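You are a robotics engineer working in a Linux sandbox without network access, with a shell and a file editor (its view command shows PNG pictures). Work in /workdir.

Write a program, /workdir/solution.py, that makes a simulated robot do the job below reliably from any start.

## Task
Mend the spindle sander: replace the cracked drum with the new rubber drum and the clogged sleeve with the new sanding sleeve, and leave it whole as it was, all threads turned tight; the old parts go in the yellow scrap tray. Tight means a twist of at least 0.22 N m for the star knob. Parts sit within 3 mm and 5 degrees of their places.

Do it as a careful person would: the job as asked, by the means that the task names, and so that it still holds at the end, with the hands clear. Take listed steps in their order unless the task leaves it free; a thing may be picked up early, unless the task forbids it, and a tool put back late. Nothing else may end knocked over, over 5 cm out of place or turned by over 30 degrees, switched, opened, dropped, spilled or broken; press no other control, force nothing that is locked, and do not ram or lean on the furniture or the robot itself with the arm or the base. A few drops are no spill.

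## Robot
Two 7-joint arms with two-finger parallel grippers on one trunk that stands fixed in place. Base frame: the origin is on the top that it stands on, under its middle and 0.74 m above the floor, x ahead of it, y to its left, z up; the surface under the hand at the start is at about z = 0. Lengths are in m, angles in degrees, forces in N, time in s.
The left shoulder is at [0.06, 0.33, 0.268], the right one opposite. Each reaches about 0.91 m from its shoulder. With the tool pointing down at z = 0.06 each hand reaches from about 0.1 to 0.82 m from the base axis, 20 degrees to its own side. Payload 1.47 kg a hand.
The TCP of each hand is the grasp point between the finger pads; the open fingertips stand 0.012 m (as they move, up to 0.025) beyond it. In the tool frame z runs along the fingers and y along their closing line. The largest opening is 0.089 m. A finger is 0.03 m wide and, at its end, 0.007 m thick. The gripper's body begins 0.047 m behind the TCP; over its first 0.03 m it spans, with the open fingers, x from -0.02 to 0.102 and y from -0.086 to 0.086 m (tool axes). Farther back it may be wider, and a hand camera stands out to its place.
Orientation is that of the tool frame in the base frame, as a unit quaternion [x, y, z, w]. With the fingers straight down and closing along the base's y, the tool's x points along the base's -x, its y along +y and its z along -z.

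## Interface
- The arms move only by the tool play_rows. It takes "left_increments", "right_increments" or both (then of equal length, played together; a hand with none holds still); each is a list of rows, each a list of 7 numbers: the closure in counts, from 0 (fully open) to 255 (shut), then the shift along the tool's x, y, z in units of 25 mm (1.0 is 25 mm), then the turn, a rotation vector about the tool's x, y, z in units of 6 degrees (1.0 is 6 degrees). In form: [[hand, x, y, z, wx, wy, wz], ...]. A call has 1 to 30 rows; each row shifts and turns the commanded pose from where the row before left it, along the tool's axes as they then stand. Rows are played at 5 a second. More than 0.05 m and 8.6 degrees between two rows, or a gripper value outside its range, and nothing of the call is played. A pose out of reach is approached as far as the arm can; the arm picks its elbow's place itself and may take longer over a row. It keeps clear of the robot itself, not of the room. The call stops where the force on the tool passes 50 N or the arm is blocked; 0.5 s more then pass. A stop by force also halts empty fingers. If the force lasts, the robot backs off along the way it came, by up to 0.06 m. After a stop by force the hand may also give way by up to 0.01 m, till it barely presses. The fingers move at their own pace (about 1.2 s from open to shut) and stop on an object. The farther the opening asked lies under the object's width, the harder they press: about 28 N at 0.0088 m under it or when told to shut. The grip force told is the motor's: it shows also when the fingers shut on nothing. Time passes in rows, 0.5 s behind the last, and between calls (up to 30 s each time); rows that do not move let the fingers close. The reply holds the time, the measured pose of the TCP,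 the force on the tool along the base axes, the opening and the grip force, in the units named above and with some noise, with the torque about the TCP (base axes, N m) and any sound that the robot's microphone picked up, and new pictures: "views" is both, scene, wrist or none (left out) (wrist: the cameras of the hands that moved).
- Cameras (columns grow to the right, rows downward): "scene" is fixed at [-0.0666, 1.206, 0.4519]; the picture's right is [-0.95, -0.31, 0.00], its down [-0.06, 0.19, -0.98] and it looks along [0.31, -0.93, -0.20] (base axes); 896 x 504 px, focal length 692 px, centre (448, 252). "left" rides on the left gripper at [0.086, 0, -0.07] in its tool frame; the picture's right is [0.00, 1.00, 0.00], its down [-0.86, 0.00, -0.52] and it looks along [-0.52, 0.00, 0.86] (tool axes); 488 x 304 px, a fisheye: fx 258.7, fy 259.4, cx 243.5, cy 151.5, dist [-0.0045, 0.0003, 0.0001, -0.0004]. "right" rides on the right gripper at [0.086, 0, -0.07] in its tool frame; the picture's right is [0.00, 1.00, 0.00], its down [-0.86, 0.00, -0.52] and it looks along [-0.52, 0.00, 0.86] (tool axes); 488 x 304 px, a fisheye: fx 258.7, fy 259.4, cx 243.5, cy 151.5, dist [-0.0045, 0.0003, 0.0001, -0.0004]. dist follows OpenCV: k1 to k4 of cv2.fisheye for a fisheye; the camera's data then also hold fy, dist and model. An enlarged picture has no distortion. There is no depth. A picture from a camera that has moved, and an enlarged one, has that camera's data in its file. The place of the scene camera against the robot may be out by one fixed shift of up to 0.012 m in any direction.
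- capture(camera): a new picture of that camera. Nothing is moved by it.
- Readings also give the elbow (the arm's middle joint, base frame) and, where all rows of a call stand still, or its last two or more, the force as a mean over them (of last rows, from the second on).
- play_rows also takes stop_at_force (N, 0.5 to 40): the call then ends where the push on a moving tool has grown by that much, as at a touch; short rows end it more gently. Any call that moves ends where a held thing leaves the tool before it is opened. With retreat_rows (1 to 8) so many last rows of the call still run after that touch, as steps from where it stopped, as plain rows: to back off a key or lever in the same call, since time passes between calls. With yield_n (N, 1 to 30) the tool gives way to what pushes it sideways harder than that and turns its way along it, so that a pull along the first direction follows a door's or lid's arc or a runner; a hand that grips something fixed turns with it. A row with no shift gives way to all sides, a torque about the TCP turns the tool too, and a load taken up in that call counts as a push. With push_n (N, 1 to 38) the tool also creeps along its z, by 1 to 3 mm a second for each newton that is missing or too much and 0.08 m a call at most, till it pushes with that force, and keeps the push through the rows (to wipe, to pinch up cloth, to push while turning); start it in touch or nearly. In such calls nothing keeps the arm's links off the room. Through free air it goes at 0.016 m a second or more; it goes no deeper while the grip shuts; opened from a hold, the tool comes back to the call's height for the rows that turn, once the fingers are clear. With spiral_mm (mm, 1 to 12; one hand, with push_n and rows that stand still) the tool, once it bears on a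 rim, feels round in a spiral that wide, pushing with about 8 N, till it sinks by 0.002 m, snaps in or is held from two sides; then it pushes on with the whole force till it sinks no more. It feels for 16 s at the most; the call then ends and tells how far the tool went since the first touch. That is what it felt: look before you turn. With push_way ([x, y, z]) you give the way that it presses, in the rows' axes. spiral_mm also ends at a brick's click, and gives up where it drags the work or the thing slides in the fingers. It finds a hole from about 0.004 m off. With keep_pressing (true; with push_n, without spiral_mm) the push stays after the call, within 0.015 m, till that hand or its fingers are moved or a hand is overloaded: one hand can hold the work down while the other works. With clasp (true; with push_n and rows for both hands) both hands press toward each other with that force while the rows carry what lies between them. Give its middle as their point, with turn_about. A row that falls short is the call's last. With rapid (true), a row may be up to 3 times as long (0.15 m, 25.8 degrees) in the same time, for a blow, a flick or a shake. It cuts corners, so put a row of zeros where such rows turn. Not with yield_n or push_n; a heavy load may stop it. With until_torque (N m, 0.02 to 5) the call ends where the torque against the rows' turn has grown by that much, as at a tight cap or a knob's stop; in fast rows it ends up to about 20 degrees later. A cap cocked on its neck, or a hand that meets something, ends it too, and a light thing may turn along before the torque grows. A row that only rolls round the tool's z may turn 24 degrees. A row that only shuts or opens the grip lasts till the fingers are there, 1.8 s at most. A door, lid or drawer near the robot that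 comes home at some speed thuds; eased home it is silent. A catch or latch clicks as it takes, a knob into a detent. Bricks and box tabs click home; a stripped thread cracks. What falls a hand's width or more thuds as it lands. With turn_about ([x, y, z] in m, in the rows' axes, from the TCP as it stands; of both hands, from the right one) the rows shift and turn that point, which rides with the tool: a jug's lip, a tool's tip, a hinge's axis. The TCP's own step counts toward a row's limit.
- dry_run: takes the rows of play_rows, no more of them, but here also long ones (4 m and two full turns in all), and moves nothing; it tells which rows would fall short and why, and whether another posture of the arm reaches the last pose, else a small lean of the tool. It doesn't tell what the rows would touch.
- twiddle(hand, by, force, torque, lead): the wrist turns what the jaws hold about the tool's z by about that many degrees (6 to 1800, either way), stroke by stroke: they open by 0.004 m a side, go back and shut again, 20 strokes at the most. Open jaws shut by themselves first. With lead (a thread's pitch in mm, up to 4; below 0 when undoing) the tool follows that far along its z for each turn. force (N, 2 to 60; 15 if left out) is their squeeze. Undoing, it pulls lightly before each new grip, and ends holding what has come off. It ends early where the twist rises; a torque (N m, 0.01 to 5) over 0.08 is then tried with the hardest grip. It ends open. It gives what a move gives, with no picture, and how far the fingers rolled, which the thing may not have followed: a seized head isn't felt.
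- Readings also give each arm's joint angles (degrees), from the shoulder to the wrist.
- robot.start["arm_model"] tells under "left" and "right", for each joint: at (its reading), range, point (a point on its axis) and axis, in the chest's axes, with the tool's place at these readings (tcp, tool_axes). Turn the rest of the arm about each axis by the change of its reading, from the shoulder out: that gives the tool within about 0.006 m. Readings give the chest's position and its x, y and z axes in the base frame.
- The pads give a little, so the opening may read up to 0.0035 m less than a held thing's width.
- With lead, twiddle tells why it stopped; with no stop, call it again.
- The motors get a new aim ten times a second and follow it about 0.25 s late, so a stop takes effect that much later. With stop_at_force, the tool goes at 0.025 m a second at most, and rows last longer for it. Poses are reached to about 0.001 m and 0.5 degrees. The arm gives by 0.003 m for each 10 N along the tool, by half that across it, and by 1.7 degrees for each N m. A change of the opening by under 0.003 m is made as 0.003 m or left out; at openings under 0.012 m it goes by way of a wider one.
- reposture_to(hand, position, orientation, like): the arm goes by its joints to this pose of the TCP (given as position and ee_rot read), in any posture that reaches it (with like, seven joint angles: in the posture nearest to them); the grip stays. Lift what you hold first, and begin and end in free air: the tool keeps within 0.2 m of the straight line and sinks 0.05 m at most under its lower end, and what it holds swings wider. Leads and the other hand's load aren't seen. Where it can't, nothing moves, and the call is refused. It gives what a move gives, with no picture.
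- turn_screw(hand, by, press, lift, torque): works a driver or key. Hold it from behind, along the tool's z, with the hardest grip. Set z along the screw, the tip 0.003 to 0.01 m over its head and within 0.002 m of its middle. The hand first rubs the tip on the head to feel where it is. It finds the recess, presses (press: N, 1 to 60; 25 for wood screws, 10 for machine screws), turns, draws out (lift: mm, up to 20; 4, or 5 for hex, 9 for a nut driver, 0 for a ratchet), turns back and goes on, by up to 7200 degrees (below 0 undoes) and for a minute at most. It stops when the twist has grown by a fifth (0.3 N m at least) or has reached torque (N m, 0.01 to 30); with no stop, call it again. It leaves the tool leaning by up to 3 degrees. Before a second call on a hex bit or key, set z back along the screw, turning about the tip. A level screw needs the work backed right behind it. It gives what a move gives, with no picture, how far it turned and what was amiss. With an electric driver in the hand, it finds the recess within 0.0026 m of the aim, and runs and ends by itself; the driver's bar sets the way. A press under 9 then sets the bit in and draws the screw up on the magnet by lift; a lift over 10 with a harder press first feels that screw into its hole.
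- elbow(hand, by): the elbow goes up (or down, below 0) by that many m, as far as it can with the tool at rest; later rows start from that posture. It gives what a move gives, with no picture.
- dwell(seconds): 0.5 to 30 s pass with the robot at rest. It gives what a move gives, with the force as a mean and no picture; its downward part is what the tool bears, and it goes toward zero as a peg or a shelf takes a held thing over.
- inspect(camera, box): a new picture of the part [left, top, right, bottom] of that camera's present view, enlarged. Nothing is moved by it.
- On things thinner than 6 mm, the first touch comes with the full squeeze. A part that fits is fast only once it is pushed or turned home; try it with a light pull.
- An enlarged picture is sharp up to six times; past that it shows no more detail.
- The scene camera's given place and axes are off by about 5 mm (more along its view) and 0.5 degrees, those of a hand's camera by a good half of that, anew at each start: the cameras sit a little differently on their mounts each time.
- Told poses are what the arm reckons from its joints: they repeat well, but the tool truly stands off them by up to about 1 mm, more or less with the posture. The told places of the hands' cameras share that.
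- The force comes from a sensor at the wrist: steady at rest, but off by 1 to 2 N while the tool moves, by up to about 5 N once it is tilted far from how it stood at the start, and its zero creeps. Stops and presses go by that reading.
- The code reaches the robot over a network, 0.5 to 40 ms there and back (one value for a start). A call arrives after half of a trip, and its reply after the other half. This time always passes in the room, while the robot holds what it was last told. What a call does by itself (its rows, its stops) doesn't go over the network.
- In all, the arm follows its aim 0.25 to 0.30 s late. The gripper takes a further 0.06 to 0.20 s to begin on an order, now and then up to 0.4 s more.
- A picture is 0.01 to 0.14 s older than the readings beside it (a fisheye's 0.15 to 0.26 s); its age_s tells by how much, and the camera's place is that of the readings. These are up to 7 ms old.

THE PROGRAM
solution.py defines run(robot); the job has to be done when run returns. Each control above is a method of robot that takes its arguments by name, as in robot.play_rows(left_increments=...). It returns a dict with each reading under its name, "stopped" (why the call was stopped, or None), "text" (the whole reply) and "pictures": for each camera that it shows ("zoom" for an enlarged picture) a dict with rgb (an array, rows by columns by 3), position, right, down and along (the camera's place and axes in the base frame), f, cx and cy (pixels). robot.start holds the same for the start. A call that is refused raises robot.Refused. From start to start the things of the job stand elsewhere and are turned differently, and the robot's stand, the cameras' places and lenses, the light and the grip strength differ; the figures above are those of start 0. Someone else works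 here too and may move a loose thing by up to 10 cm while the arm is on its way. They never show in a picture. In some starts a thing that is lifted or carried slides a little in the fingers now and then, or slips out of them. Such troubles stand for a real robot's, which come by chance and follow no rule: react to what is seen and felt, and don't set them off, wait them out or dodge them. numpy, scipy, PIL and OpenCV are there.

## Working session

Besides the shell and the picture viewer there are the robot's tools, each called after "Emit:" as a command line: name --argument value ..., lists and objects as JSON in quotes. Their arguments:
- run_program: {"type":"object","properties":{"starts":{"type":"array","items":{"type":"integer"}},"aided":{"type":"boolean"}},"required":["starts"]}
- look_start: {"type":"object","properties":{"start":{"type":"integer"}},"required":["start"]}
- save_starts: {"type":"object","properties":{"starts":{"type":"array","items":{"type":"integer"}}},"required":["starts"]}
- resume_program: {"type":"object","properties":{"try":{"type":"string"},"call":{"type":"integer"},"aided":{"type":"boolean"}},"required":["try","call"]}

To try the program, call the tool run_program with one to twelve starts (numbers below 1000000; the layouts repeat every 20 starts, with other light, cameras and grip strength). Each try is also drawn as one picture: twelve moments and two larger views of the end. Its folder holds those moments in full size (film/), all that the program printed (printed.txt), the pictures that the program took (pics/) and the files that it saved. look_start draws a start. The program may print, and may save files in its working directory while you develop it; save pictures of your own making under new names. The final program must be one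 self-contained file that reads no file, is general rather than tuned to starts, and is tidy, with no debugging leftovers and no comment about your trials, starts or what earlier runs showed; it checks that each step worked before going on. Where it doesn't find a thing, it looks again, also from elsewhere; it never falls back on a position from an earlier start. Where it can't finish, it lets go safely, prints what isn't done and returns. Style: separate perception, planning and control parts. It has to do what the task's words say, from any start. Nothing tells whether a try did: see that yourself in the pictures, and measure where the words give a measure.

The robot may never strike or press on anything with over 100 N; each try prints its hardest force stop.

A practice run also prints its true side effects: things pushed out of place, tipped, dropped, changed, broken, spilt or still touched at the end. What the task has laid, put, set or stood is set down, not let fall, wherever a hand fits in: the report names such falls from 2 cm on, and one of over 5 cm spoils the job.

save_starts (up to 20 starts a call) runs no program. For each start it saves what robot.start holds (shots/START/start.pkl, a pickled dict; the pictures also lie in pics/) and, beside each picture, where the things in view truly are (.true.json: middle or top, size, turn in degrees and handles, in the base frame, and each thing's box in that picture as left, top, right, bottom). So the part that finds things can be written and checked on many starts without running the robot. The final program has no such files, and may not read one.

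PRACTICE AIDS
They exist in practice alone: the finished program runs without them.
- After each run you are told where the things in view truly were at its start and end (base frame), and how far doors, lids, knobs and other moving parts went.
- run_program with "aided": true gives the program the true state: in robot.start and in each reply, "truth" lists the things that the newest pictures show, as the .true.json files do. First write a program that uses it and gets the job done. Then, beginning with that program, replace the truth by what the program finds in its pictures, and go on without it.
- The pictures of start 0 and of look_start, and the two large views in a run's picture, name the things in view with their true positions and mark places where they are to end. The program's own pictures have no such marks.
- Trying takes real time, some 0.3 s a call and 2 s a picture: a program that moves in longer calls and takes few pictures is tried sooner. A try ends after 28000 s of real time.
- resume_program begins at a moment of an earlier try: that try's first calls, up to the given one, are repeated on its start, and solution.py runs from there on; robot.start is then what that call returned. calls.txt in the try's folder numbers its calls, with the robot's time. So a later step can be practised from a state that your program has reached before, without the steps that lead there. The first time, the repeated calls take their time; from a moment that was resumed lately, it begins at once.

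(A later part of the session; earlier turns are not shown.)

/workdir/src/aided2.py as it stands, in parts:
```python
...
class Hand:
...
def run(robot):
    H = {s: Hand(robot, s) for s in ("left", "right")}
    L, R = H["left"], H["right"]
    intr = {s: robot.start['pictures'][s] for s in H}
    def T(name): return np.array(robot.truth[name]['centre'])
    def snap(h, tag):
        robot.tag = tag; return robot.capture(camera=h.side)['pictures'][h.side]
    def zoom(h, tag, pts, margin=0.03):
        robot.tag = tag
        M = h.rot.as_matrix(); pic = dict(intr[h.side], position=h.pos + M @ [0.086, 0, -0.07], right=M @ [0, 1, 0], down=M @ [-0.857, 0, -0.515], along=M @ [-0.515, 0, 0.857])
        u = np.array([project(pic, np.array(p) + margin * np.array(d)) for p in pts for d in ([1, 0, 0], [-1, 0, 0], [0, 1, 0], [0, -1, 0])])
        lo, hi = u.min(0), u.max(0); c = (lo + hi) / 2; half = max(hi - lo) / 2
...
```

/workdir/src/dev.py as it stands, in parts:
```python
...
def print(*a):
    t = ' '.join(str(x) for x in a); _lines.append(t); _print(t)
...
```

```bash
cd /workdir; python3 - <<'E'
import pickle,cv2,numpy as np,glob
from scipy.spatial.transform import Rotation
for f in sorted(glob.glob('runs/013_*/log.pkl')):
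    L=pickle.load(open(f,'rb')); print(f)
    pose={}
    for n,name,kw,tag,d,tr in L:
        for s in ('left','right'):
            if s+'_position' in d: pose[s]=(np.array(d[s+'_position']),Rotation.from_quat(d[s+'_ee_rot']),d[s+'_opening'],d[s+'_grasp_force'])
        if name=='inspect' and tag.startswith('held'):
            nm=tag[5:]; key={'knob':'star knob','washer':'clamp washer','old sleeve':'clogged sleeve','old drum':'cracked drum'}.get(nm,nm)
            p,R,o,g=pose[kw['camera']]
            t=tr.get(key)
            if t: print('   ',key[:12].ljust(12),np.round(1000*R.inv().apply(np.array(t['centre'])-p),1),t['tilt'],o,g)
E
```

```text
runs/013_start1/log.pkl
    star knob    [-0.5  0.3 20.1] 1 0.0401 25.3
    star knob    [-0.4  0.7 20.4] 0 0.0401 25.5
    clamp washer [ 0.5  0.1 23.3] 0 0.0269 28.1
    clamp washer [ 0.3 -0.4 23.2] 0 0.0269 27.8
    clogged slee [ 0.7 -0.5 24.8] 0 0.0428 17.0
    clogged slee [ 0.9 -0.5 24.9] 0 0.0428 16.9
    cracked drum [-0.4 -0.1 24.3] 0 0.0377 17.0
    cracked drum [-0.   0.  25.1] 0 0.0377 16.8
    new rubber d [ 0.5  0.4 26.9] 0 0.036 15.2
    new rubber d [ 0.6  0.5 27. ] 0 0.036 15.0
    new sanding  [-0.3  0.7 26.6] 0 0.0432 12.1
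    new sanding  [-0.1  0.4 26.9] 0 0.0432 12.3
    clamp washer [-0.5 -0.3 23.5] 0 0.0265 28.0
    star knob    [-0.7 -0.1 20.2] 0 0.0391 26.9
runs/013_start13/log.pkl
    star knob    [ 1.   0.8 19.7] 1 0.0397 25.7
    star knob    [ 0.  -0.5 20.5] 0 0.0397 25.5
    clamp washer [-1.  -0.6 22.9] 0 0.0275 27.8
    clamp washer [-0.5 -0.5 22.6] 0 0.0275 28.6
    clogged slee [ 1.2  0.2 25.9] 0 0.0429 27.1
    clogged slee [ 1.   0.4 25.7] 0 0.0429 26.7
    cracked drum [-0.3  0.4 25.7] 0 0.0381 27.2
    cracked drum [ 0.   0.5 25.9] 0 0.0381 28.0
    new rubber d [ 5.  -0.1 26.3] 0 0.0351 17.0
    new rubber d [ 5.6 -0.3 25.9] 0 0.0351 17.3
    new sanding  [ 0.3 -0.4 27.9] 0 0.0424 15.1
    new sanding  [ 0.1  0.5 27.7] 0 0.0424 15.5
    clamp washer [ 0.1 -0.  23.1] 0 0.0275 27.9
    star knob    [ 0.   0.3 21. ] 0 0.0392 27.8
runs/013_start14/log.pkl
    star knob    [ 0.6 -0.  19.5] 0 0.0397 25.2
    star knob    [-0.1 -0.3 19.5] 0 0.0397 25.3
    clamp washer [ 0.   0.4 23.2] 0 0.0279 28.2
    clamp washer [ 0.8  0.1 24.1] 0 0.0279 27.7
    clogged slee [ 0.8  0.5 25.7] 0 0.0416 21.2
    clogged slee [ 0.4 -0.2 25.7] 0 0.0416 20.9
    cracked drum [ 0.4  0.8 26. ] 0 0.0367 27.7
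    cracked drum [ 0.2 -0.1 26.2] 0 0.0367 27.5
    new rubber d [ 4.2 30.3 47.3] 26 0.0292 0.0
runs/013_start2/log.pkl
    star knob    [-0.4  0.3 20.1] 0 0.0392 25.8
    star knob    [ 0.9 -0.9 20.7] 0 0.0392 25.6
    clamp washer [-0.6 -0.1 23.3] 0 0.0264 28.1
    clamp washer [-0.2 -0.  24.2] 0 0.0264 28.4
    clogged slee [ 0.8  0.7 25.7] 0 0.0428 20.5
    clogged slee [ 1.   0.3 25.5] 0 0.0428 20.5
    cracked drum [-0.3  0.4 26.7] 0 0.0376 27.0
    cracked drum [ 0.8  0.8 26.2] 0 0.0376 27.2
    new rubber d [-0.3  0.4 27.5] 0 0.0344 15.1
    new rubber d [-0.7 -0.6 27. ] 0 0.0344 16.0
    new sanding  [ 5.1  0.5 26.8] 0 0.0424 10.8
    new sanding  [ 4.8 -0.1 26.4] 0 0.0424 10.5
    clamp washer [ 0.3  0.6 24. ] 0 0.0264 28.4
    star knob    [-0.2  0.8 21.2] 1 0.0392 27.0
runs/013_start3/log.pkl
runs/013_start4/log.pkl
    star knob    [ 2.3  0.2 19.7] 0 0.0396 25.4
    star knob    [ 0.7  0.  20. ] 0 0.0396 25.1
    clamp washer [-0.3 -0.3 23.7] 0 0.0276 27.9
    clamp washer [-0.9 -0.4 23.6] 0 0.0276 27.8
    clogged slee [-0.2 -0.3 25.8] 0 0.0428 23.4
    clogged slee [-0.3 -0.4 26. ] 0 0.0428 23.6
    cracked drum [ 0.1 -0.7 25.6] 0 0.0376 27.2
    cracked drum [-0.4 -0.6 25.8] 0 0.0376 27.3
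    new rubber d [-0.7  0.3 27.3] 0 0.0356 16.3
    new rubber d [-0.8  0.5 27.1] 0 0.0356 16.1
    new sanding  [-0.2  0.2 27.2] 0 0.0432 15.4
    new sanding  [-0.1  0.7 27.6] 0 0.0432 15.9
    clamp washer [ 0.8 -0.8 23.3] 0 0.0276 28.1
    star knob    [ 1.  -0.6 21.2] 0 0.0392 27.5
runs/013_start5/log.pkl
    star knob    [-1.4 -0.5 19.7] 1 0.0396 25.3
    star knob    [-1.   0.5 19.6] 0 0.0396 24.8
    clamp washer [-0.   1.  23.3] 0 0.0272 27.6
    clamp washer [ 0.5  0.4 23. ] 1 0.0272 27.3
    clogged slee [ 1.3  0.4 25.7] 0 0.0432 21.0
    clogged slee [ 1.5  0.9 25.1] 0 0.0432 21.1
    cracked drum [ 0.6  0.4 25.6] 0 0.038 26.9
    cracked drum [ 0.2  0.5 26.4] 0 0.038 26.9
    new rubber d [ 0.6  0.1 27.8] 0 0.0356 16.2
    new rubber d [ 0.3 -0.2 28.2] 0 0.0356 16.2
    new sanding  [ 5.3 -0.2 26.8] 0 0.0428 11.6
    new sanding  [ 4.8 -0.  27.5] 0 0.0428 11.9
    clamp washer [ 0.7  1.  23.9] 0 0.0264 28.7
    star knob    [-1.5  0.5 21.1] 0 0.0392 28.2
runs/013_start7/log.pkl
runs/013_start8/log.pkl
    star knob    [ 0.4  0.3 20.2] 0 0.0404 26.1
    star knob    [-0.1  0.1 19.7] 0 0.04 25.8
    clamp washer [ 1.2 -0.3 23.1] 0 0.0268 27.4
    clamp washer [ 0.6 -0.6 22.7] 0 0.0268 28.1
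    clogged slee [-0.4 -0.3 25.8] 0 0.0428 16.9
    clogged slee [-0.1 -0.8 26.4] 0 0.0428 16.5
    cracked drum [ 0.7 -0.4 25.6] 0 0.0376 19.2
    cracked drum [ 0.2 -0.2 25.6] 0 0.0376 18.9
    new rubber d [ 1.4  0.1 27.2] 0 0.0352 14.3
    new rubber d [ 1.2  0.2 26.5] 0 0.0352 13.8
    new sanding  [ 3.8  1.  27.5] 0 0.0432 11.5
    new sanding  [ 4.  -0.5 26.1] 0 0.0432 11.7
    clamp washer [ 0.2  0.  23.9] 0 0.0264 27.6
    star knob    [-0.  -0.7 19.8] 1 0.0392 27.8
runs/013_start9/log.pkl
    star knob    [-2.  -1.  20.2] 0 0.04 25.3
    star knob    [-1.6 -0.1 20.1] 0 0.04 25.0
    clamp washer [ 0.6  0.7 23.2] 0 0.0276 28.1
    clamp washer [ 0.8  0.7 23.4] 0 0.0276 27.8
    clogged slee [ 0.8  0.7 26.2] 0 0.0432 18.9
    clogged slee [ 0.3  0.3 26.4] 0 0.0432 18.8
    cracked drum [-0.8  0.6 25.5] 0 0.038 21.3
    cracked drum [-0.5  0.5 25.1] 0 0.038 21.9
    new rubber d [-1.1 -0.1 26.9] 0 0.0357 14.7
    new rubber d [-0.6 -0.6 27.4] 0 0.0357 14.8
    new sanding  [-0.2 -0.1 27.7] 0 0.0428 11.0
    new sanding  [-0.5 -0.5 28.2] 0 0.0428 11.0
    clamp washer [ 0.5  0.6 24.1] 0 0.0276 27.9
    star knob    [-0.8  1.  19.7] 0 0.0391 27.9
```

```bash
cd /workdir; cat > ds.py <<'E'
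import pickle,cv2,numpy as np,glob
from scipy.spatial.transform import Rotation
def load(run):
    """yield dict(n, tag, cam, kind, pic, truth, pose, opening)"""
    L=pickle.load(open(run+'/log.pkl','rb')); pose={}; out=[]
    for n,name,kw,tag,d,tr in L:
        for s in ('left','right'):
            if s+'_position' in d: pose[s]=(np.array(d[s+'_position']),Rotation.from_quat(d[s+'_ee_rot']),d[s+'_opening'])
        for c,p in (d.get('pictures') or {}).items():
            side=kw.get('camera',c)
            q={k:(np.array(v) if isinstance(v,list) else v) for k,v in p.items() if k!='png'}
            q['rgb']=cv2.imdecode(p['png'],1)
            out.append(dict(n=n,tag=tag,cam=side,kind=c,pic=q,truth=tr,pose=pose.get(side),run=run,kw=kw))
    return out
def sheet(ims,out,cols=4,scale=1.0,labels=None):
    ims=[cv2.resize(i,None,fx=scale,fy=scale,interpolation=cv2.INTER_AREA if scale<1 else cv2.INTER_CUBIC) if scale!=1 else i.copy() for i in ims]
    ims=[np.dstack([i]*3) if i.ndim==2 else i for i in ims]
    w=max(i.shape[1] for i in ims);h=max(i.shape[0] for i in ims)
    W=np.zeros((h*((len(ims)+cols-1)//cols),w*min(cols,len(ims)),3),np.uint8)
    for k,i in enumerate(ims):
        i=np.ascontiguousarray(i)
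        if labels: cv2.putText(i,str(labels[k]),(3,12),0,0.4,(255,255,0),1)
        W[(k//cols)*h:(k//cols)*h+i.shape[0],(k%cols)*w:(k%cols)*w+i.shape[1]]=i
    cv2.imwrite(out,W[:,:,::-1])
E
python3 - <<'E'
from ds import *
D=load('runs/013_start5')
print([(d['n'],d['tag'],d['kind']) for d in D])
print({k:v for k,v in D[6]['pic'].items() if k!='rgb'})
print({k:v for k,v in D[3]['pic'].items() if k!='rgb'})
Z=[d for d in D if d['kind']=='zoom']
sheet([d['pic']['rgb'] for d in Z],'pics/m.png',7,0.55,[d['tag'] for d in Z])
E
```

```text
[(0, '', 'scene'), (0, '', 'right'), (0, '', 'left'), (4, 'survey', 'right'), (8, 'survey', 'left'), (10, 'survey', 'left'), (13, 'calib', 'zoom'), (15, 'calib', 'zoom'), (17, 'calib', 'zoom'), (19, 'calib', 'zoom'), (21, 'calib', 'zoom'), (26, 'calib', 'zoom'), (28, 'calib', 'zoom'), (30, 'calib', 'zoom'), (32, 'calib', 'zoom'), (34, 'calib', 'zoom'), (61, 'held knob', 'zoom'), (64, 'held knob', 'zoom'), (68, 'washer on', 'zoom'), (73, 'held washer', 'zoom'), (75, 'held washer', 'zoom'), (80, 'old sleeve on', 'zoom'), (84, 'held old sleeve', 'zoom'), (87, 'held old sleeve', 'zoom'), (91, 'tray', 'right'), (94, 'old drum on', 'zoom'), (98, 'held old drum', 'zoom'), (101, 'held old drum', 'zoom'), (105, 'tray', 'right'), (107, 'bare', 'zoom'), (108, 'top', 'right'), (115, 'near new rubber drum', 'left'), (116, 'near new rubber drum', 'zoom'), (120, 'held new rubber drum', 'zoom'), (122, 'held new rubber drum', 'zoom'), (127, 'new rubber drum on', 'zoom'), (131, 'near new sanding sleeve', 'left'), (132, 'near new sanding sleeve', 'zoom'), (136, 'held new sanding sleeve', 'zoom'), (138, 'held new sanding sleeve', 'zoom'), (143, 'new sanding sleeve on', 'zoom'), (149, 'near clamp washer', 'right'), (150, 'near clamp washer', 'zoom'), (154, 'held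 clamp washer', 'zoom'), (158, 'clamp washer on', 'zoom'), (161, 'near star knob', 'right'), (162, 'near star knob', 'zoom'), (166, 'held star knob', 'zoom'), (171, 'knob on', 'zoom')]
{'position': array([ 0.195 , -0.0193,  0.3995]), 'right': array([-0.5644,  0.8255,  0.0039]), 'down': array([0.7067, 0.4806, 0.5193]), 'along': array([ 0.4268,  0.2959, -0.8546]), 'f': 1084.1, 'cx': 260.2, 'cy': 460.4, 'age_s': 0.199}
{'position': array([ 0.4466, -0.0811,  0.51  ]), 'right': array([ 0.0011, -1.    , -0.0045]), 'down': array([-0.8557, -0.0032,  0.5173]), 'along': array([-0.5173,  0.0033, -0.8557]), 'f': 258.7, 'cx': 243.5, 'cy': 151.5, 'fy': 259.4, 'dist': array([-0.0045,  0.0003,  0.0001, -0.0004]), 'model': 'fisheye', 'age_s': 0.207}
```

View /workdir/pics/m.png

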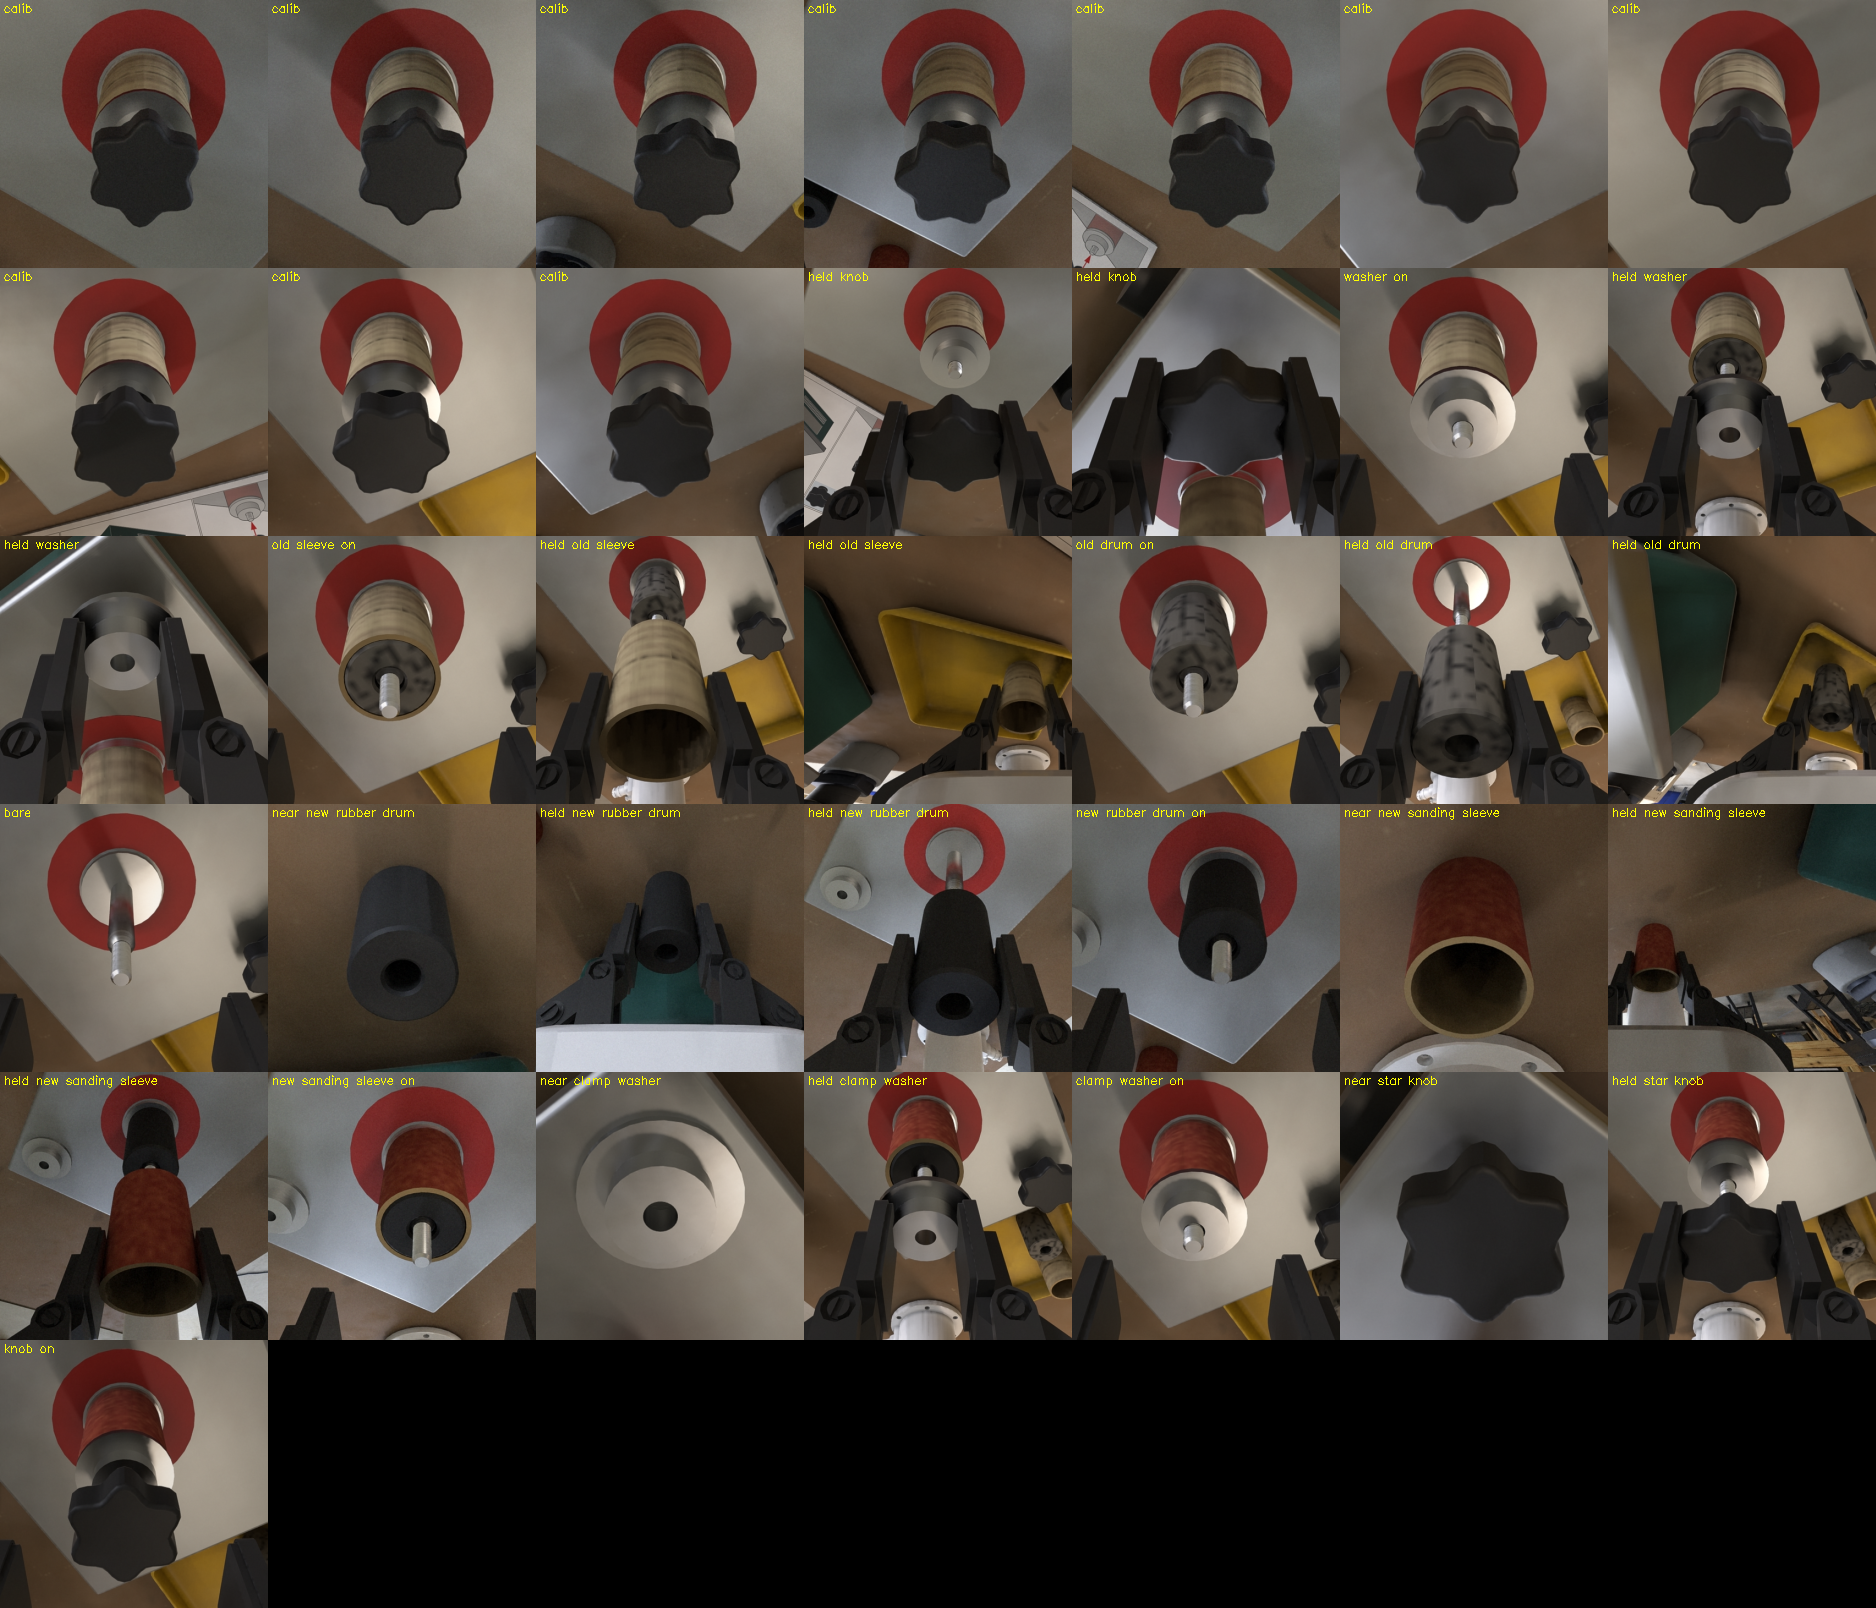

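```bash
mkdir -p /workdir/exp; cd /workdir; cat > exp/cal.py <<'E'
import sys; sys.path.insert(0,'/workdir')
from ds import *
from scipy.optimize import least_squares
from scipy.ndimage import map_coordinates
class Cam:
    def __init__(s,pic,m=np.zeros(6)):
        s.pic=pic; A=np.array([pic['right'],pic['down'],pic['along']]); U,_,V=np.linalg.svd(A); A=U@V
        s.o=np.array(pic['position'])+A.T@m[:3]; s.A=Rotation.from_rotvec(m[3:]).as_matrix()@A
    def project(s,P):
        q=(P-s.o)@s.A.T; p=s.pic
        if 'dist' in p:
            r=np.hypot(q[...,0],q[...,1])+1e-9; t=np.arctan2(r,q[...,2]); k=p['dist']; k=t*(1+k[0]*t**2+k[1]*t**4+k[2]*t**6+k[3]*t**8)/r
        else: k=1/q[...,2]
        return np.stack([p['cx']+p['f']*q[...,0]*k,p['cy']+p.get('fy',p['f'])*q[...,1]*k],-1)
    def floor(s,uv,z):
        p=s.pic; d=np.c_[(uv[:,0]-p['cx'])/p['f'],(uv[:,1]-p['cy'])/p['f'],np.ones(len(uv))]@s.A
        return s.o+d*((z-s.o[2])/d[:,2])[:,None]
def ring_points(pic,S):
    c=Cam(pic); im=cv2.GaussianBlur(pic['rgb'].astype(np.float32),(0,0),1.0)
    red=(im[...,0]-im[...,1])
    redn=np.log((im[...,0]+5)/(im[...,1]+5))
    a=np.radians(np.arange(0,360,3.)); r=np.arange(0.033,0.052,0.0001)
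    P=np.stack([S[0]+np.cos(a)[:,None]*r,S[1]+np.sin(a)[:,None]*r,np.full((len(a),len(r)),0.1)],-1)
    uv=c.project(P); v=map_coordinates(red,[uv[...,1],uv[...,0]],order=1,cval=np.nan); vn=map_coordinates(redn,[uv[...,1],uv[...,0]],order=1,cval=np.nan)
    g=-(v[:,8:]-v[:,:-8]); g=np.nan_to_num(g); k=g.argmax(1)+4; out=[]
    for i,j in enumerate(k):
        if 15<j<len(r)-15 and vn[i,j-12]>0.6 and vn[i,j+12]<0.3:
            w=np.maximum(-np.gradient(v[i])[j-10:j+11],0)**2; out.append((uv[i,j-10:j+11]*w[:,None]).sum(0)/w.sum())
    return np.array(out)
def calibrate(views,S,free_r=True,R0=0.042):
    pts=[ring_points(p,S) for p in views]
    def res(x):
        o=[(np.linalg.norm(Cam(p,x[:6]).floor(uv,0.1)[:,:2]-x[6:8],axis=1)-(x[8] if free_r else R0))/0.0003/np.sqrt(len(uv)/3) for p,uv in zip(views,pts)]
        return np.concatenate(o+[x[:3]/0.003,x[3:6]/np.radians(0.3)])
    r=least_squares(res,np.r_[np.zeros(6),S,0.042],x_scale=1e-3)
    per=[]
    for p,uv in zip(views,pts):
        q=Cam(p,r.x[:6]).floor(uv,0.1)[:,:2]; f=least_squares(lambda y:np.linalg.norm(q-y[:2],axis=1)-y[2],np.r_[S,0.042],x_scale=1e-3); per.append((len(uv),np.round(1000*(f.x-np.r_[r.x[6:8],0]),2).tolist(),round(1000*np.std(f.fun),2)))
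    return r.x,per
if __name__=='__main__':
    for run in sorted(glob.glob('runs/013_*'))+['runs/008_start0']:
        D=load(run)
        for side in ('left','right'):
            V=[d for d in D if d['tag']=='calib' and d['cam']==side]
            if not V: continue
            S=np.array(V[0]['truth']['star knob']['centre'][:2])
            x,per=calibrate([d['pic'] for d in V],S)
            print(run[5:],side[0],np.round(x[:3]*1000,1),np.round(np.degrees(x[3:6]),2),'dS',np.round((x[6:8]-S)*1000,2),'R',round(x[8]*1000,2))
            if 'start5' in run or 'start9' in run: print('    ',per)
E
python3 exp/cal.py
```

```text
013_start1 l [ 0.7 -2.7  0.4] [ 0.03 -0.09 -0.03] dS [ 1.76 -0.25] R 41.94
013_start1 r [0.7 0.8 1.3] [ 0.15 -0.03 -0.01] dS [ 0.15 -0.73] R 41.91
013_start13 l [3.6 1.5 0.3] [-0.04  0.01  0.07] dS [ 0.85 -0.44] R 42.07
013_start13 r [2.9 0.3 0.2] [-0.01 -0.16 -0.04] dS [ 0.06 -0.78] R 41.89
013_start14 l [ 4.  -2.   3.7] [ 0.24 -0.08  0.02] dS [-0.91 -1.08] R 42.56
013_start14 r [1.2 1.9 4.2] [ 0.27 -0.01  0.02] dS [-1.03 -0.46] R 42.51
013_start2 l [-0.5 -3.5 -1.9] [-0.43 -0.01 -0.01] dS [-1.64 -1.02] R 41.94
013_start2 r [-0.9  0.7 -3.8] [-0.14 -0.18 -0.12] dS [-1.97 -0.23] R 41.45
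013_start4 l [-1.1  0.7  2.1] [ 0.22  0.03 -0.  ] dS [ 1.36 -0.22] R 42.13
013_start4 r [0.2 3.8 2.2] [ 0.15 -0.06 -0.04] dS [ 0.7  -0.84] R 42.22
013_start5 l [-0.2 -0.5 -2.3] [-0.15  0.12  0.07] dS [ 1.26 -0.09] R 41.38
     [(92, [0.2, 0.22, 41.49], np.float64(0.06)), (90, [0.07, 0.06, 41.44], np.float64(0.06)), (89, [-0.04, -0.01, 41.32], np.float64(0.05)), (89, [-0.03, -0.09, 41.28], np.float64(0.06)), (90, [-0.07, -0.18, 41.38], np.float64(0.06))]
013_start5 r [-0.  -0.6  0.2] [ 0.03 -0.01 -0.01] dS [0.54 0.37] R 41.95
     [(89, [0.17, 0.04, 41.99], np.float64(0.06)), (90, [0.14, 0.06, 41.92], np.float64(0.06)), (88, [-0.08, -0.03, 41.98], np.float64(0.06)), (88, [-0.07, 0.03, 41.92], np.float64(0.06)), (89, [-0.14, -0.09, 41.95], np.float64(0.06))]
013_start8 l [ 2.2 -0.4  1.4] [-0.01  0.08  0.1 ] dS [-0.91  1.88] R 42.18
013_start8 r [ 0.3  0.7 -1.5] [-0.01  0.05  0.04] dS [1.09 0.61] R 41.66
013_start9 l [2.2 1.1 0.7] [ 0.14 -0.09 -0.01] dS [0.78 1.08] R 41.95
     [(71, [0.05, -0.06, 41.95], np.float64(0.06)), (69, [0.13, -0.01, 41.95], np.float64(0.06)), (70, [-0.06, 0.1, 41.93], np.float64(0.06)), (71, [-0.07, 0.01, 42.0], np.float64(0.06)), (70, [-0.02, 0.05, 41.89], np.float64(0.06))]
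013_start9 r [-0.3 -1.  -1.9] [-0.27 -0.1  -0.07] dS [0.59 0.91] R 41.53
     [(91, [-0.11, 0.21, 41.63], np.float64(0.06)), (92, [0.05, 0.08, 41.53], np.float64(0.06)), (90, [-0.17, -0.01, 41.49], np.float64(0.05)), (89, [0.02, -0.1, 41.49], np.float64(0.06)), (90, [0.08, -0.12, 41.52], np.float64(0.06))]
008_start0 l [-0.1  0.9  0.3] [-0.02 -0.14 -0.1 ] dS [ 1.47 -1.84] R 42.02
008_start0 r [ 4.5  1.  -0.8] [-0.05 -0.22 -0.06] dS [ 0.47 -1.25] R 41.77
```

```bash
cd /workdir; cat > exp/k1.py <<'E'
import sys; sys.path.insert(0,'/workdir'); sys.path.insert(0,'/workdir/exp')
from cal import *
def plane(c,ctr,z,half,n=400):
    g=np.linspace(-half,half,n); X,Y=np.meshgrid(g,-g)
    uv=c.project(np.stack([ctr[0]+X,ctr[1]+Y,np.full_like(X,z)],-1)).astype(np.float32)
    return cv2.remap(c.pic['rgb'],uv[...,0],uv[...,1],cv2.INTER_CUBIC)
def gam(i,g=0.55): return (255*(i/255.)**g).astype(np.uint8)
if __name__=='__main__':
    D=load('runs/013_start2'); ims=[]
    V=[d for d in D if d['tag']=='calib' and d['cam']=='right']; S=np.array(V[0]['truth']['star knob']['centre'][:2])
    x,per=calibrate([d['pic'] for d in V],S,False); print(x*1000,per)
    for d in V[1:]:
        im=gam(plane(Cam(d['pic'],x[:6]),S,0.202,0.03,480))
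        cv2.circle(im,(240,240),int(0.021/0.03*240),(0,255,0),1); cv2.circle(im,(240,240),int(0.017/0.03*240),(0,255,0),1); ims.append(im)
    for t in ('near star knob','near clamp washer','near new rubber drum','near new sanding sleeve','held knob','held washer','held new rubber drum','held new sanding sleeve'):
        d=[d for d in D if d['tag']==t and d['kind']=='zoom'][-1 if 'new' in t else 0]; ims.append(gam(d['pic']['rgb']))
    sheet(ims,'pics/m.png',4,1)
E
python3 exp/k1.py
```

```text
[ -0.90845191   0.88935037  -7.06878094  -0.63778433  -3.12813759
  -2.14489193 263.01959589 -70.23583916  42.        ] [(92, [-0.05, 0.12, 42.06], np.float64(0.06)), (81, [-0.05, -0.0, 42.01], np.float64(0.06)), (80, [-0.06, 0.09, 41.88], np.float64(0.06)), (89, [0.06, 0.0, 41.89], np.float64(0.06)), (89, [0.01, -0.04, 42.01], np.float64(0.06))]
```

View /workdir/pics/m.png

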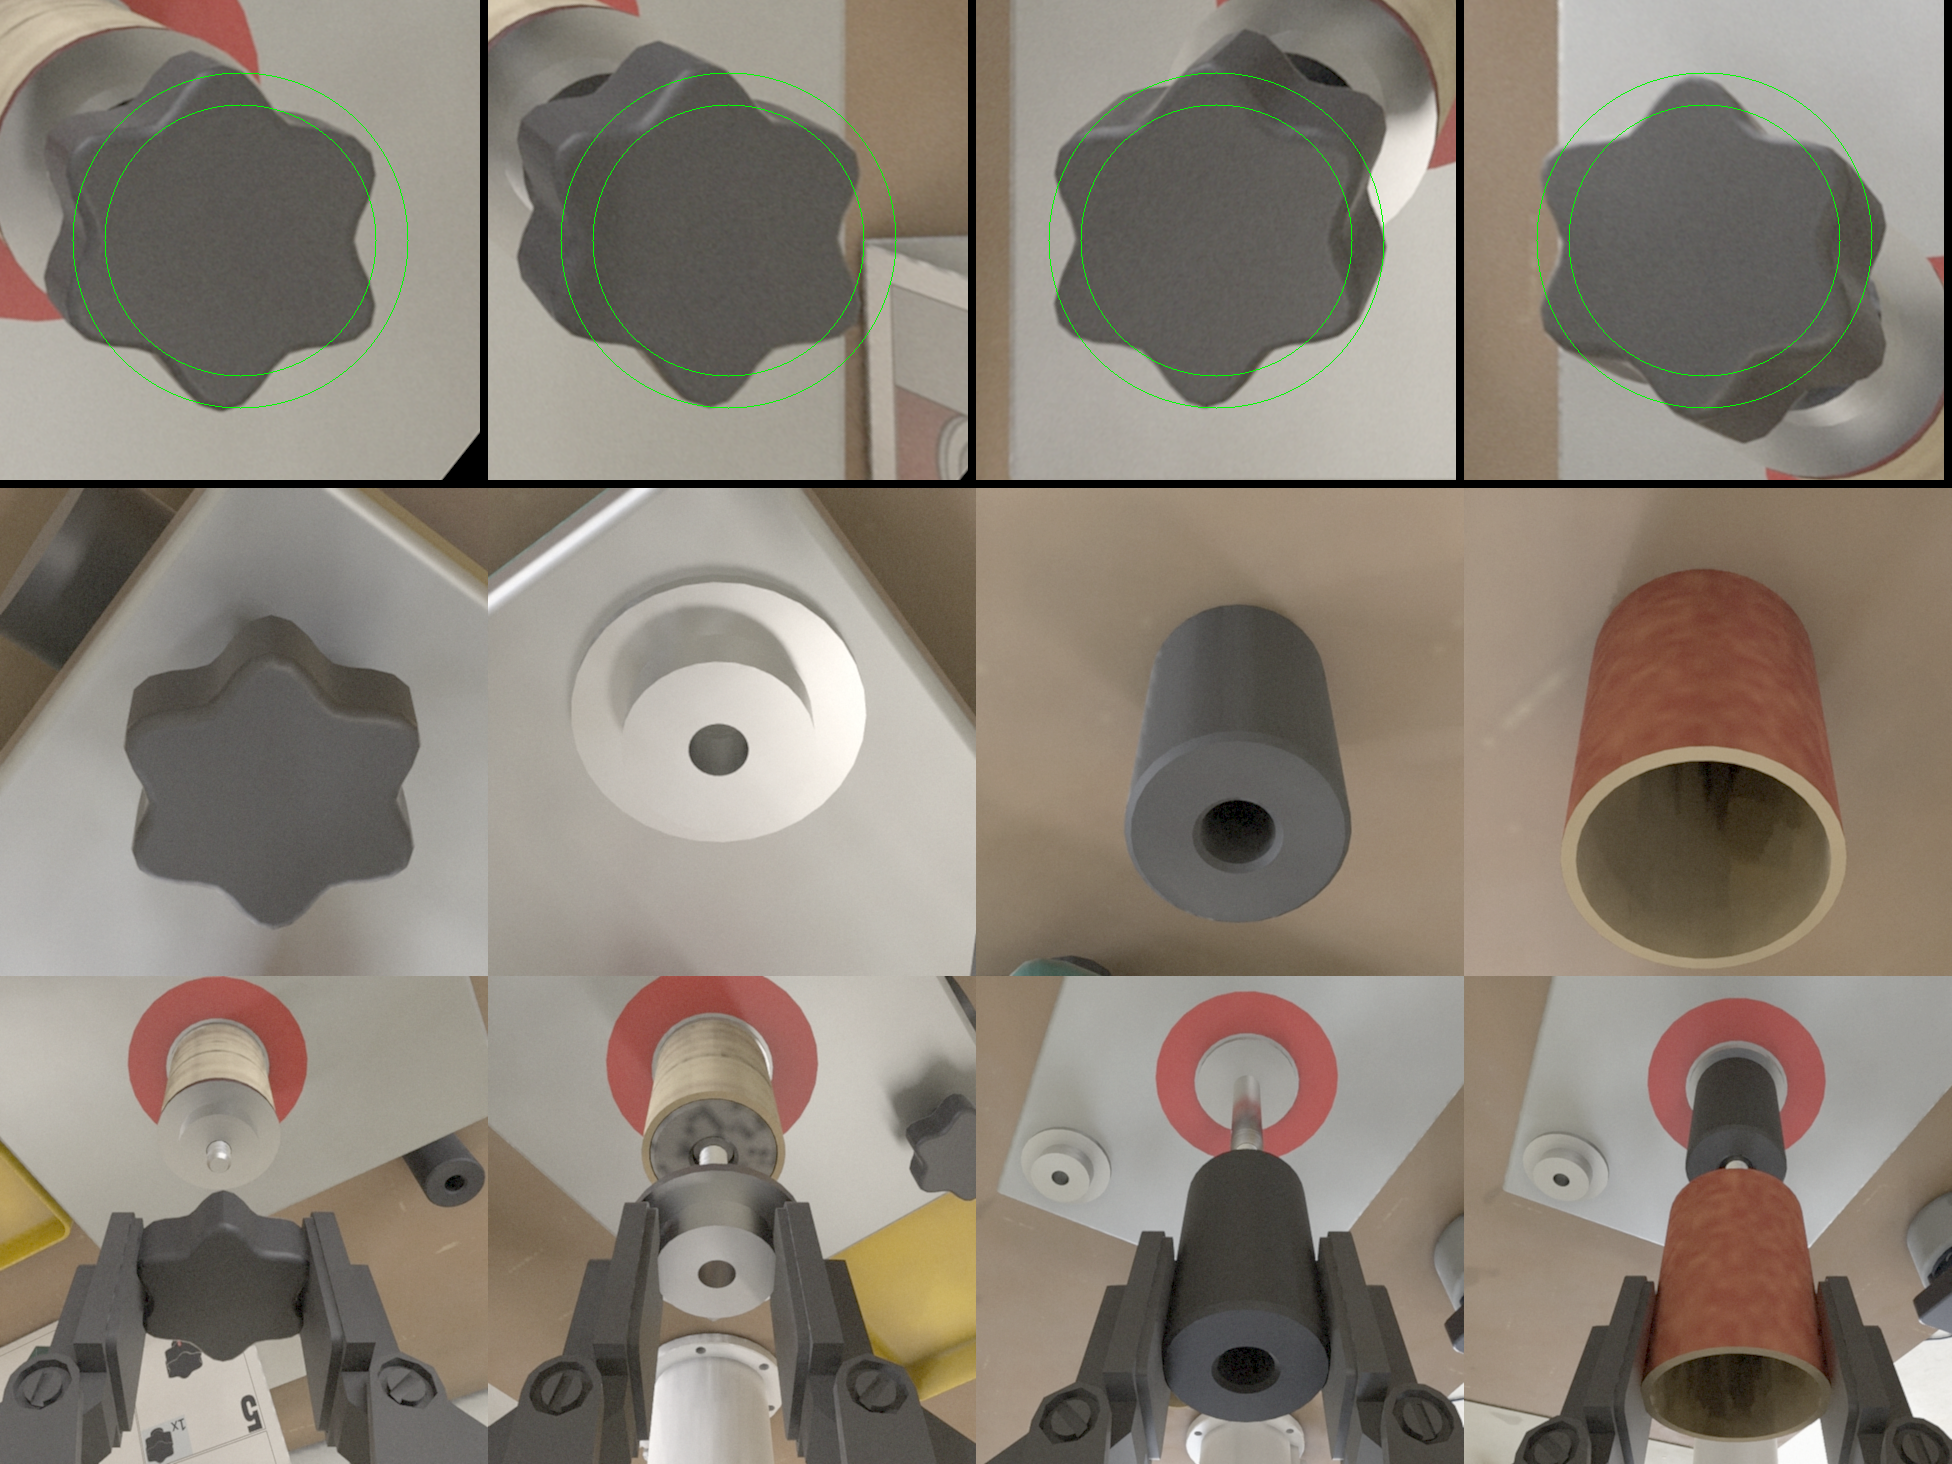

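```bash
cd /workdir; python3 - <<'E'
from ds import *
for run in ('runs/013_start2','runs/013_start8'):
  D=load(run)
  for d in D:
    if d['cam']=='scene' or d['tag'] not in ('calib','','survey','bare','held knob'): continue
    p,R,o=d['pose']; c=d['pic']; A=np.array([c['right'],c['down'],c['along']])
    A0=np.array([[0,1,0],[-0.857,0,-0.515],[-0.515,0,0.857]])
    print(d['cam'][0],d['tag'][:6],p,np.round(1000*R.inv().apply(c['position']-p),1),np.round(Rotation.from_matrix((A@R.as_matrix())@A0.T).as_rotvec(degrees=True),2),np.round(R.apply([0,0,1])[:2]*57.3,2))
E
```

```text
r  [ 0.327  -0.2149  0.4701] [ 87.5  -0.4 -69.6] [0.22 0.05 0.07] [-0.23  0.11]
l  [0.3846 0.0701 0.411 ] [ 87.2  -1.  -70.4] [ 0.21 -0.01  0.07] [-0.11  0.  ]
r survey [ 0.3596 -0.0803  0.4397] [ 85.4   0.1 -69.5] [ 0.1   0.03 -0.01] [0.11 0.11]
l survey [0.3801 0.2    0.4398] [ 85.2   1.  -70.7] [ 0.12 -0.07 -0.  ] [-0.11  0.11]
l survey [0.2997 0.1503 0.4394] [ 88.    0.4 -70.7] [ 0.08 -0.05 -0.01] [0.2  0.11]
l calib [ 0.2649 -0.0703  0.3297] [ 87.8  -0.5 -70.7] [ 0.16 -0.04  0.11] [-0.11 -0.03]
l calib [ 0.2649 -0.07    0.3292] [ 85.    0.4 -70.3] [ 0.17 -0.1   0.03] [0. 0.]
l calib [ 0.265  -0.0698  0.2492] [ 84.5   0.6 -71. ] [ 0.06 -0.12  0.01] [-0.11 -0.03]
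l calib [ 0.2649 -0.0699  0.249 ] [ 86.8   1.5 -70.7] [ 0.08 -0.03 -0.02] [-0.1   0.06]
l calib [ 0.2649 -0.0697  0.2493] [ 88.   -0.5 -70.6] [0.15 0.03 0.09] [-0.14  0.08]
r calib [ 0.2651 -0.0696  0.3294] [ 85.8   1.  -69.3] [ 0.12 -0.05  0.03] [0. 0.]
r calib [ 0.2649 -0.0701  0.3296] [ 86.7  -1.1 -69.4] [ 0.13 -0.05  0.  ] [ 0.11 -0.04]
r calib [ 0.265  -0.07    0.2493] [ 87.1  -1.  -69.1] [ 0.19 -0.    0.15] [0.15 0.07]
r calib [ 0.2648 -0.07    0.2499] [ 85.2  -0.9 -69.1] [ 0.12 -0.06 -0.02] [-0.05  0.1 ]
r calib [ 0.265  -0.0703  0.2497] [ 85.4   1.1 -69.4] [ 0.08 -0.03 -0.04] [-0.22  0.07]
r held k [ 0.2655 -0.0701  0.2511] [ 87.3  -0.7 -69.3] [ 0.16 -0.04  0.06] [0.06 0.22]
r held k [ 0.3256 -0.1499  0.1517] [ 85.8   0.6 -69.3] [ 0.13 -0.06  0.06] [0.36 0.21]
r bare [ 0.2643 -0.07    0.2304] [ 85.3  -1.  -69.5] [ 0.05 -0.01  0.05] [-0.05  0.1 ]
r  [ 0.3451 -0.1865  0.4513] [ 86.3   1.1 -69.7] [0.14 0.08 0.02] [0.11 0.  ]
l  [0.3694 0.1283 0.4052] [ 86.9   1.2 -70.4] [ 0.15  0.08 -0.01] [-0.    0.23]
r survey [ 0.3601 -0.0801  0.4398] [ 86.3  -0.6 -69.8] [ 0.07 -0.01 -0.04] [-0.11 -0.23]
l survey [0.3798 0.2    0.4402] [ 85.8  -1.2 -70.3] [ 0.11 -0.13 -0.06] [-0.    0.23]
l survey [0.3  0.15 0.44] [ 85.9   1.  -70.5] [0.05 0.02 0.07] [-0.11  0.2 ]
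l calib [ 0.2651 -0.0705  0.3294] [ 86.3   1.5 -70.3] [0.17 0.15 0.03] [-0.05  0.22]
l calib [ 0.265  -0.0703  0.3299] [ 86.4  -1.5 -70.2] [ 0.15 -0.1  -0.08] [0.33 0.08]
l calib [ 0.2647 -0.0699  0.2493] [ 86.5  -1.1 -70.3] [ 0.16 -0.13 -0.07] [-0.08 -0.14]
l calib [ 0.2647 -0.0699  0.2491] [ 84.9  -0.2 -70.2] [ 0.06  0.02 -0.05] [-0.1   0.06]
l calib [ 0.2649 -0.0702  0.2498] [ 86.3   0.9 -70.3] [ 0.17 -0.02  0.07] [-0.2  -0.17]
r calib [ 0.2652 -0.0701  0.3293] [ 85.5  -0.8 -69.7] [0.02 0.03 0.01] [-0.08 -0.22]
r calib [ 0.2648 -0.0701  0.3294] [ 86.8   1.  -69.8] [ 0.22  0.12 -0.01] [0.18 0.18]
r calib [ 0.2651 -0.0701  0.2496] [ 86.6   0.9 -69.5] [ 0.28  0.01 -0.08] [0.04 0.11]
r calib [ 0.2652 -0.0699  0.2493] [ 86.9  -0.3 -69.7] [ 0.1  -0.08 -0.  ] [ 0.05 -0.1 ]
r calib [ 0.2646 -0.0697  0.249 ] [ 85.9  -0.8 -69.3] [ 0.1  -0.01  0.11] [-0.15 -0.07]
r held k [ 0.2652 -0.0705  0.2512] [ 86.8   0.5 -69.7] [ 0.3  -0.01  0.01] [0.03 0.11]
r held k [ 0.3241 -0.1511  0.1517] [ 85.5  -0.5 -69.7] [ 0.01  0.08 -0.02] [0.05 0.1 ]
r bare [ 0.2641 -0.0699  0.2296] [ 87.3  -0.6 -69.5] [ 0.25 -0.12 -0.04] [-0.05  0.1 ]
```

```bash
cd /workdir; cat > exp/cal2.py <<'E'
import sys; sys.path.insert(0,'/workdir'); sys.path.insert(0,'/workdir/exp')
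from cal import *
t=np.radians(31.13); A0=np.array([[0,1,0],[-np.cos(t),0,-np.sin(t)],[-np.sin(t),0,np.cos(t)]])
def fix(d):
    p=dict(d['pic']); A=np.array([p['right'],p['down'],p['along']]); p['position']=d['pose'][0]+A.T@(A0@[0.086,0,-0.07]); return p
if __name__=='__main__':
    for run in sorted(glob.glob('runs/013_*'))+['runs/008_start0']:
        D=load(run)
        for side in ('left','right'):
            V=[d for d in D if d['tag']=='calib' and d['cam']==side]
            if not V: continue
            S=np.array(V[0]['truth']['star knob']['centre'][:2])
            x,per=calibrate([fix(d) for d in V],S)
            y,per=calibrate([fix(d) for d in V],S,False)
            ang=np.mean([np.degrees(np.arccos(d['pic']['along']@d['pose'][1].apply([0,0,1]))) for d in D if d['cam']==side and d['pose']])
            print(run[5:],side[0],np.round(x[:3]*1000,1),np.round(np.degrees(x[3:6]),2),'dS',np.round((x[6:8]-S)*1000,2),'R',round(x[8]*1000,2),'|',np.round(y[:3]*1000,1),np.round(np.degrees(y[3:6]),2),round(ang,2),np.round(np.std([p[1][:2] for p in per]),2))
E
python3 exp/cal2.py
```

```text
013_start1 l [ 1.3 -2.7  0.2] [0.03 0.03 0.04] dS [0.65 0.45] R 41.87 | [ 1.3 -2.7 -0.6] [0.05 0.03 0.04] 31.15 0.07
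013_start1 r [0.9 0.7 1.3] [ 0.08 -0.01  0.01] dS [-0.12  0.18] R 41.99 | [0.9 0.7 1.2] [ 0.08 -0.01  0.01] 31.15 0.07
013_start13 l [ 3.6  1.6 -0.2] [-0.04  0.02  0.08] dS [-0.1  -0.29] R 42.08 | [3.6 1.6 0.3] [-0.06  0.03  0.08] 31.16 0.06
013_start13 r [3.  0.  0.2] [-0.04 -0.13 -0.03] dS [-0.07  0.14] R 41.91 | [ 3.   0.1 -0.3] [-0.02 -0.13 -0.03] 31.18 0.04
013_start14 l [ 4.  -1.9  3.5] [ 0.23 -0.08  0.02] dS [ 0.25 -0.24] R 42.5 | [ 4.  -2.   6.4] [ 0.14 -0.07  0.02] 31.09 0.08
013_start14 r [1.3 1.8 3.9] [0.24 0.   0.02] dS [-0.17 -0.4 ] R 42.58 | [1.3 1.5 7.2] [0.15 0.01 0.02] 31.17 0.15
013_start2 l [-0.3 -3.2 -2.6] [-0.48  0.01  0.  ] dS [-0.57  0.19] R 41.94 | [-0.3 -3.2 -2.9] [-0.47  0.01  0.  ] 31.12 0.07
013_start2 r [-0.7  0.1 -3.3] [-0.14 -0.16 -0.11] dS [-0.78  0.13] R 41.46 | [-0.8  0.3 -6.6] [-0.04 -0.16 -0.11] 31.14 0.17
013_start4 l [-0.3  0.7  2.2] [0.22 0.16 0.09] dS [0.15 0.3 ] R 42.01 | [-0.3  0.7  2.2] [0.22 0.16 0.09] 31.15 0.19
013_start4 r [-0.1  3.7  2. ] [ 0.07 -0.1  -0.06] dS [ 0.22 -0.28] R 42.33 | [-0.1  3.5  3.9] [ 0.01 -0.1  -0.06] 31.11 0.07
013_start5 l [-0.3 -0.4 -2.5] [-0.16  0.1   0.06] dS [0.23 0.17] R 41.35 | [-0.3 -0.2 -6.4] [-0.04  0.1   0.06] 31.14 0.18
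013_start5 r [-0.3 -1.3  0.5] [ 0.09 -0.08 -0.05] dS [0.03 0.93] R 41.93 | [-0.3 -1.3  0.1] [ 0.1  -0.08 -0.05] 31.12 0.26
013_start8 l [ 2.2 -0.6  1.2] [-0.01  0.09  0.09] dS [-0.51  0.8 ] R 42.15 | [ 2.2 -0.6  2.1] [-0.04  0.09  0.09] 31.09 0.11
013_start8 r [ 0.6  0.3 -1.1] [0.   0.1  0.07] dS [ 0.85 -0.2 ] R 41.64 | [ 0.6  0.4 -3.3] [0.07 0.1  0.07] 31.14 0.2
013_start9 l [ 1.8  1.8 -0.2] [ 0.06 -0.15 -0.06] dS [-0.31  0.02] R 41.97 | [ 1.8  1.8 -0.3] [ 0.06 -0.15 -0.06] 31.14 0.12
013_start9 r [-0.5 -1.5 -1.8] [-0.26 -0.09 -0.06] dS [-0.54  0.65] R 41.6 | [-0.5 -1.4 -4.2] [-0.19 -0.1  -0.06] 31.15 0.09
008_start0 l [-0.   1.1  0.1] [-0.06 -0.15 -0.1 ] dS [ 0.55 -0.8 ] R 41.97 | [-0.   1.2 -0.1] [-0.05 -0.15 -0.1 ] 31.11 0.12
008_start0 r [ 5.1  0.2 -0.5] [-0.01 -0.15 -0.  ] dS [ 0.37 -0.14] R 41.77 | [ 5.1  0.3 -1.9] [ 0.04 -0.15 -0.  ] 31.13 0.06
```

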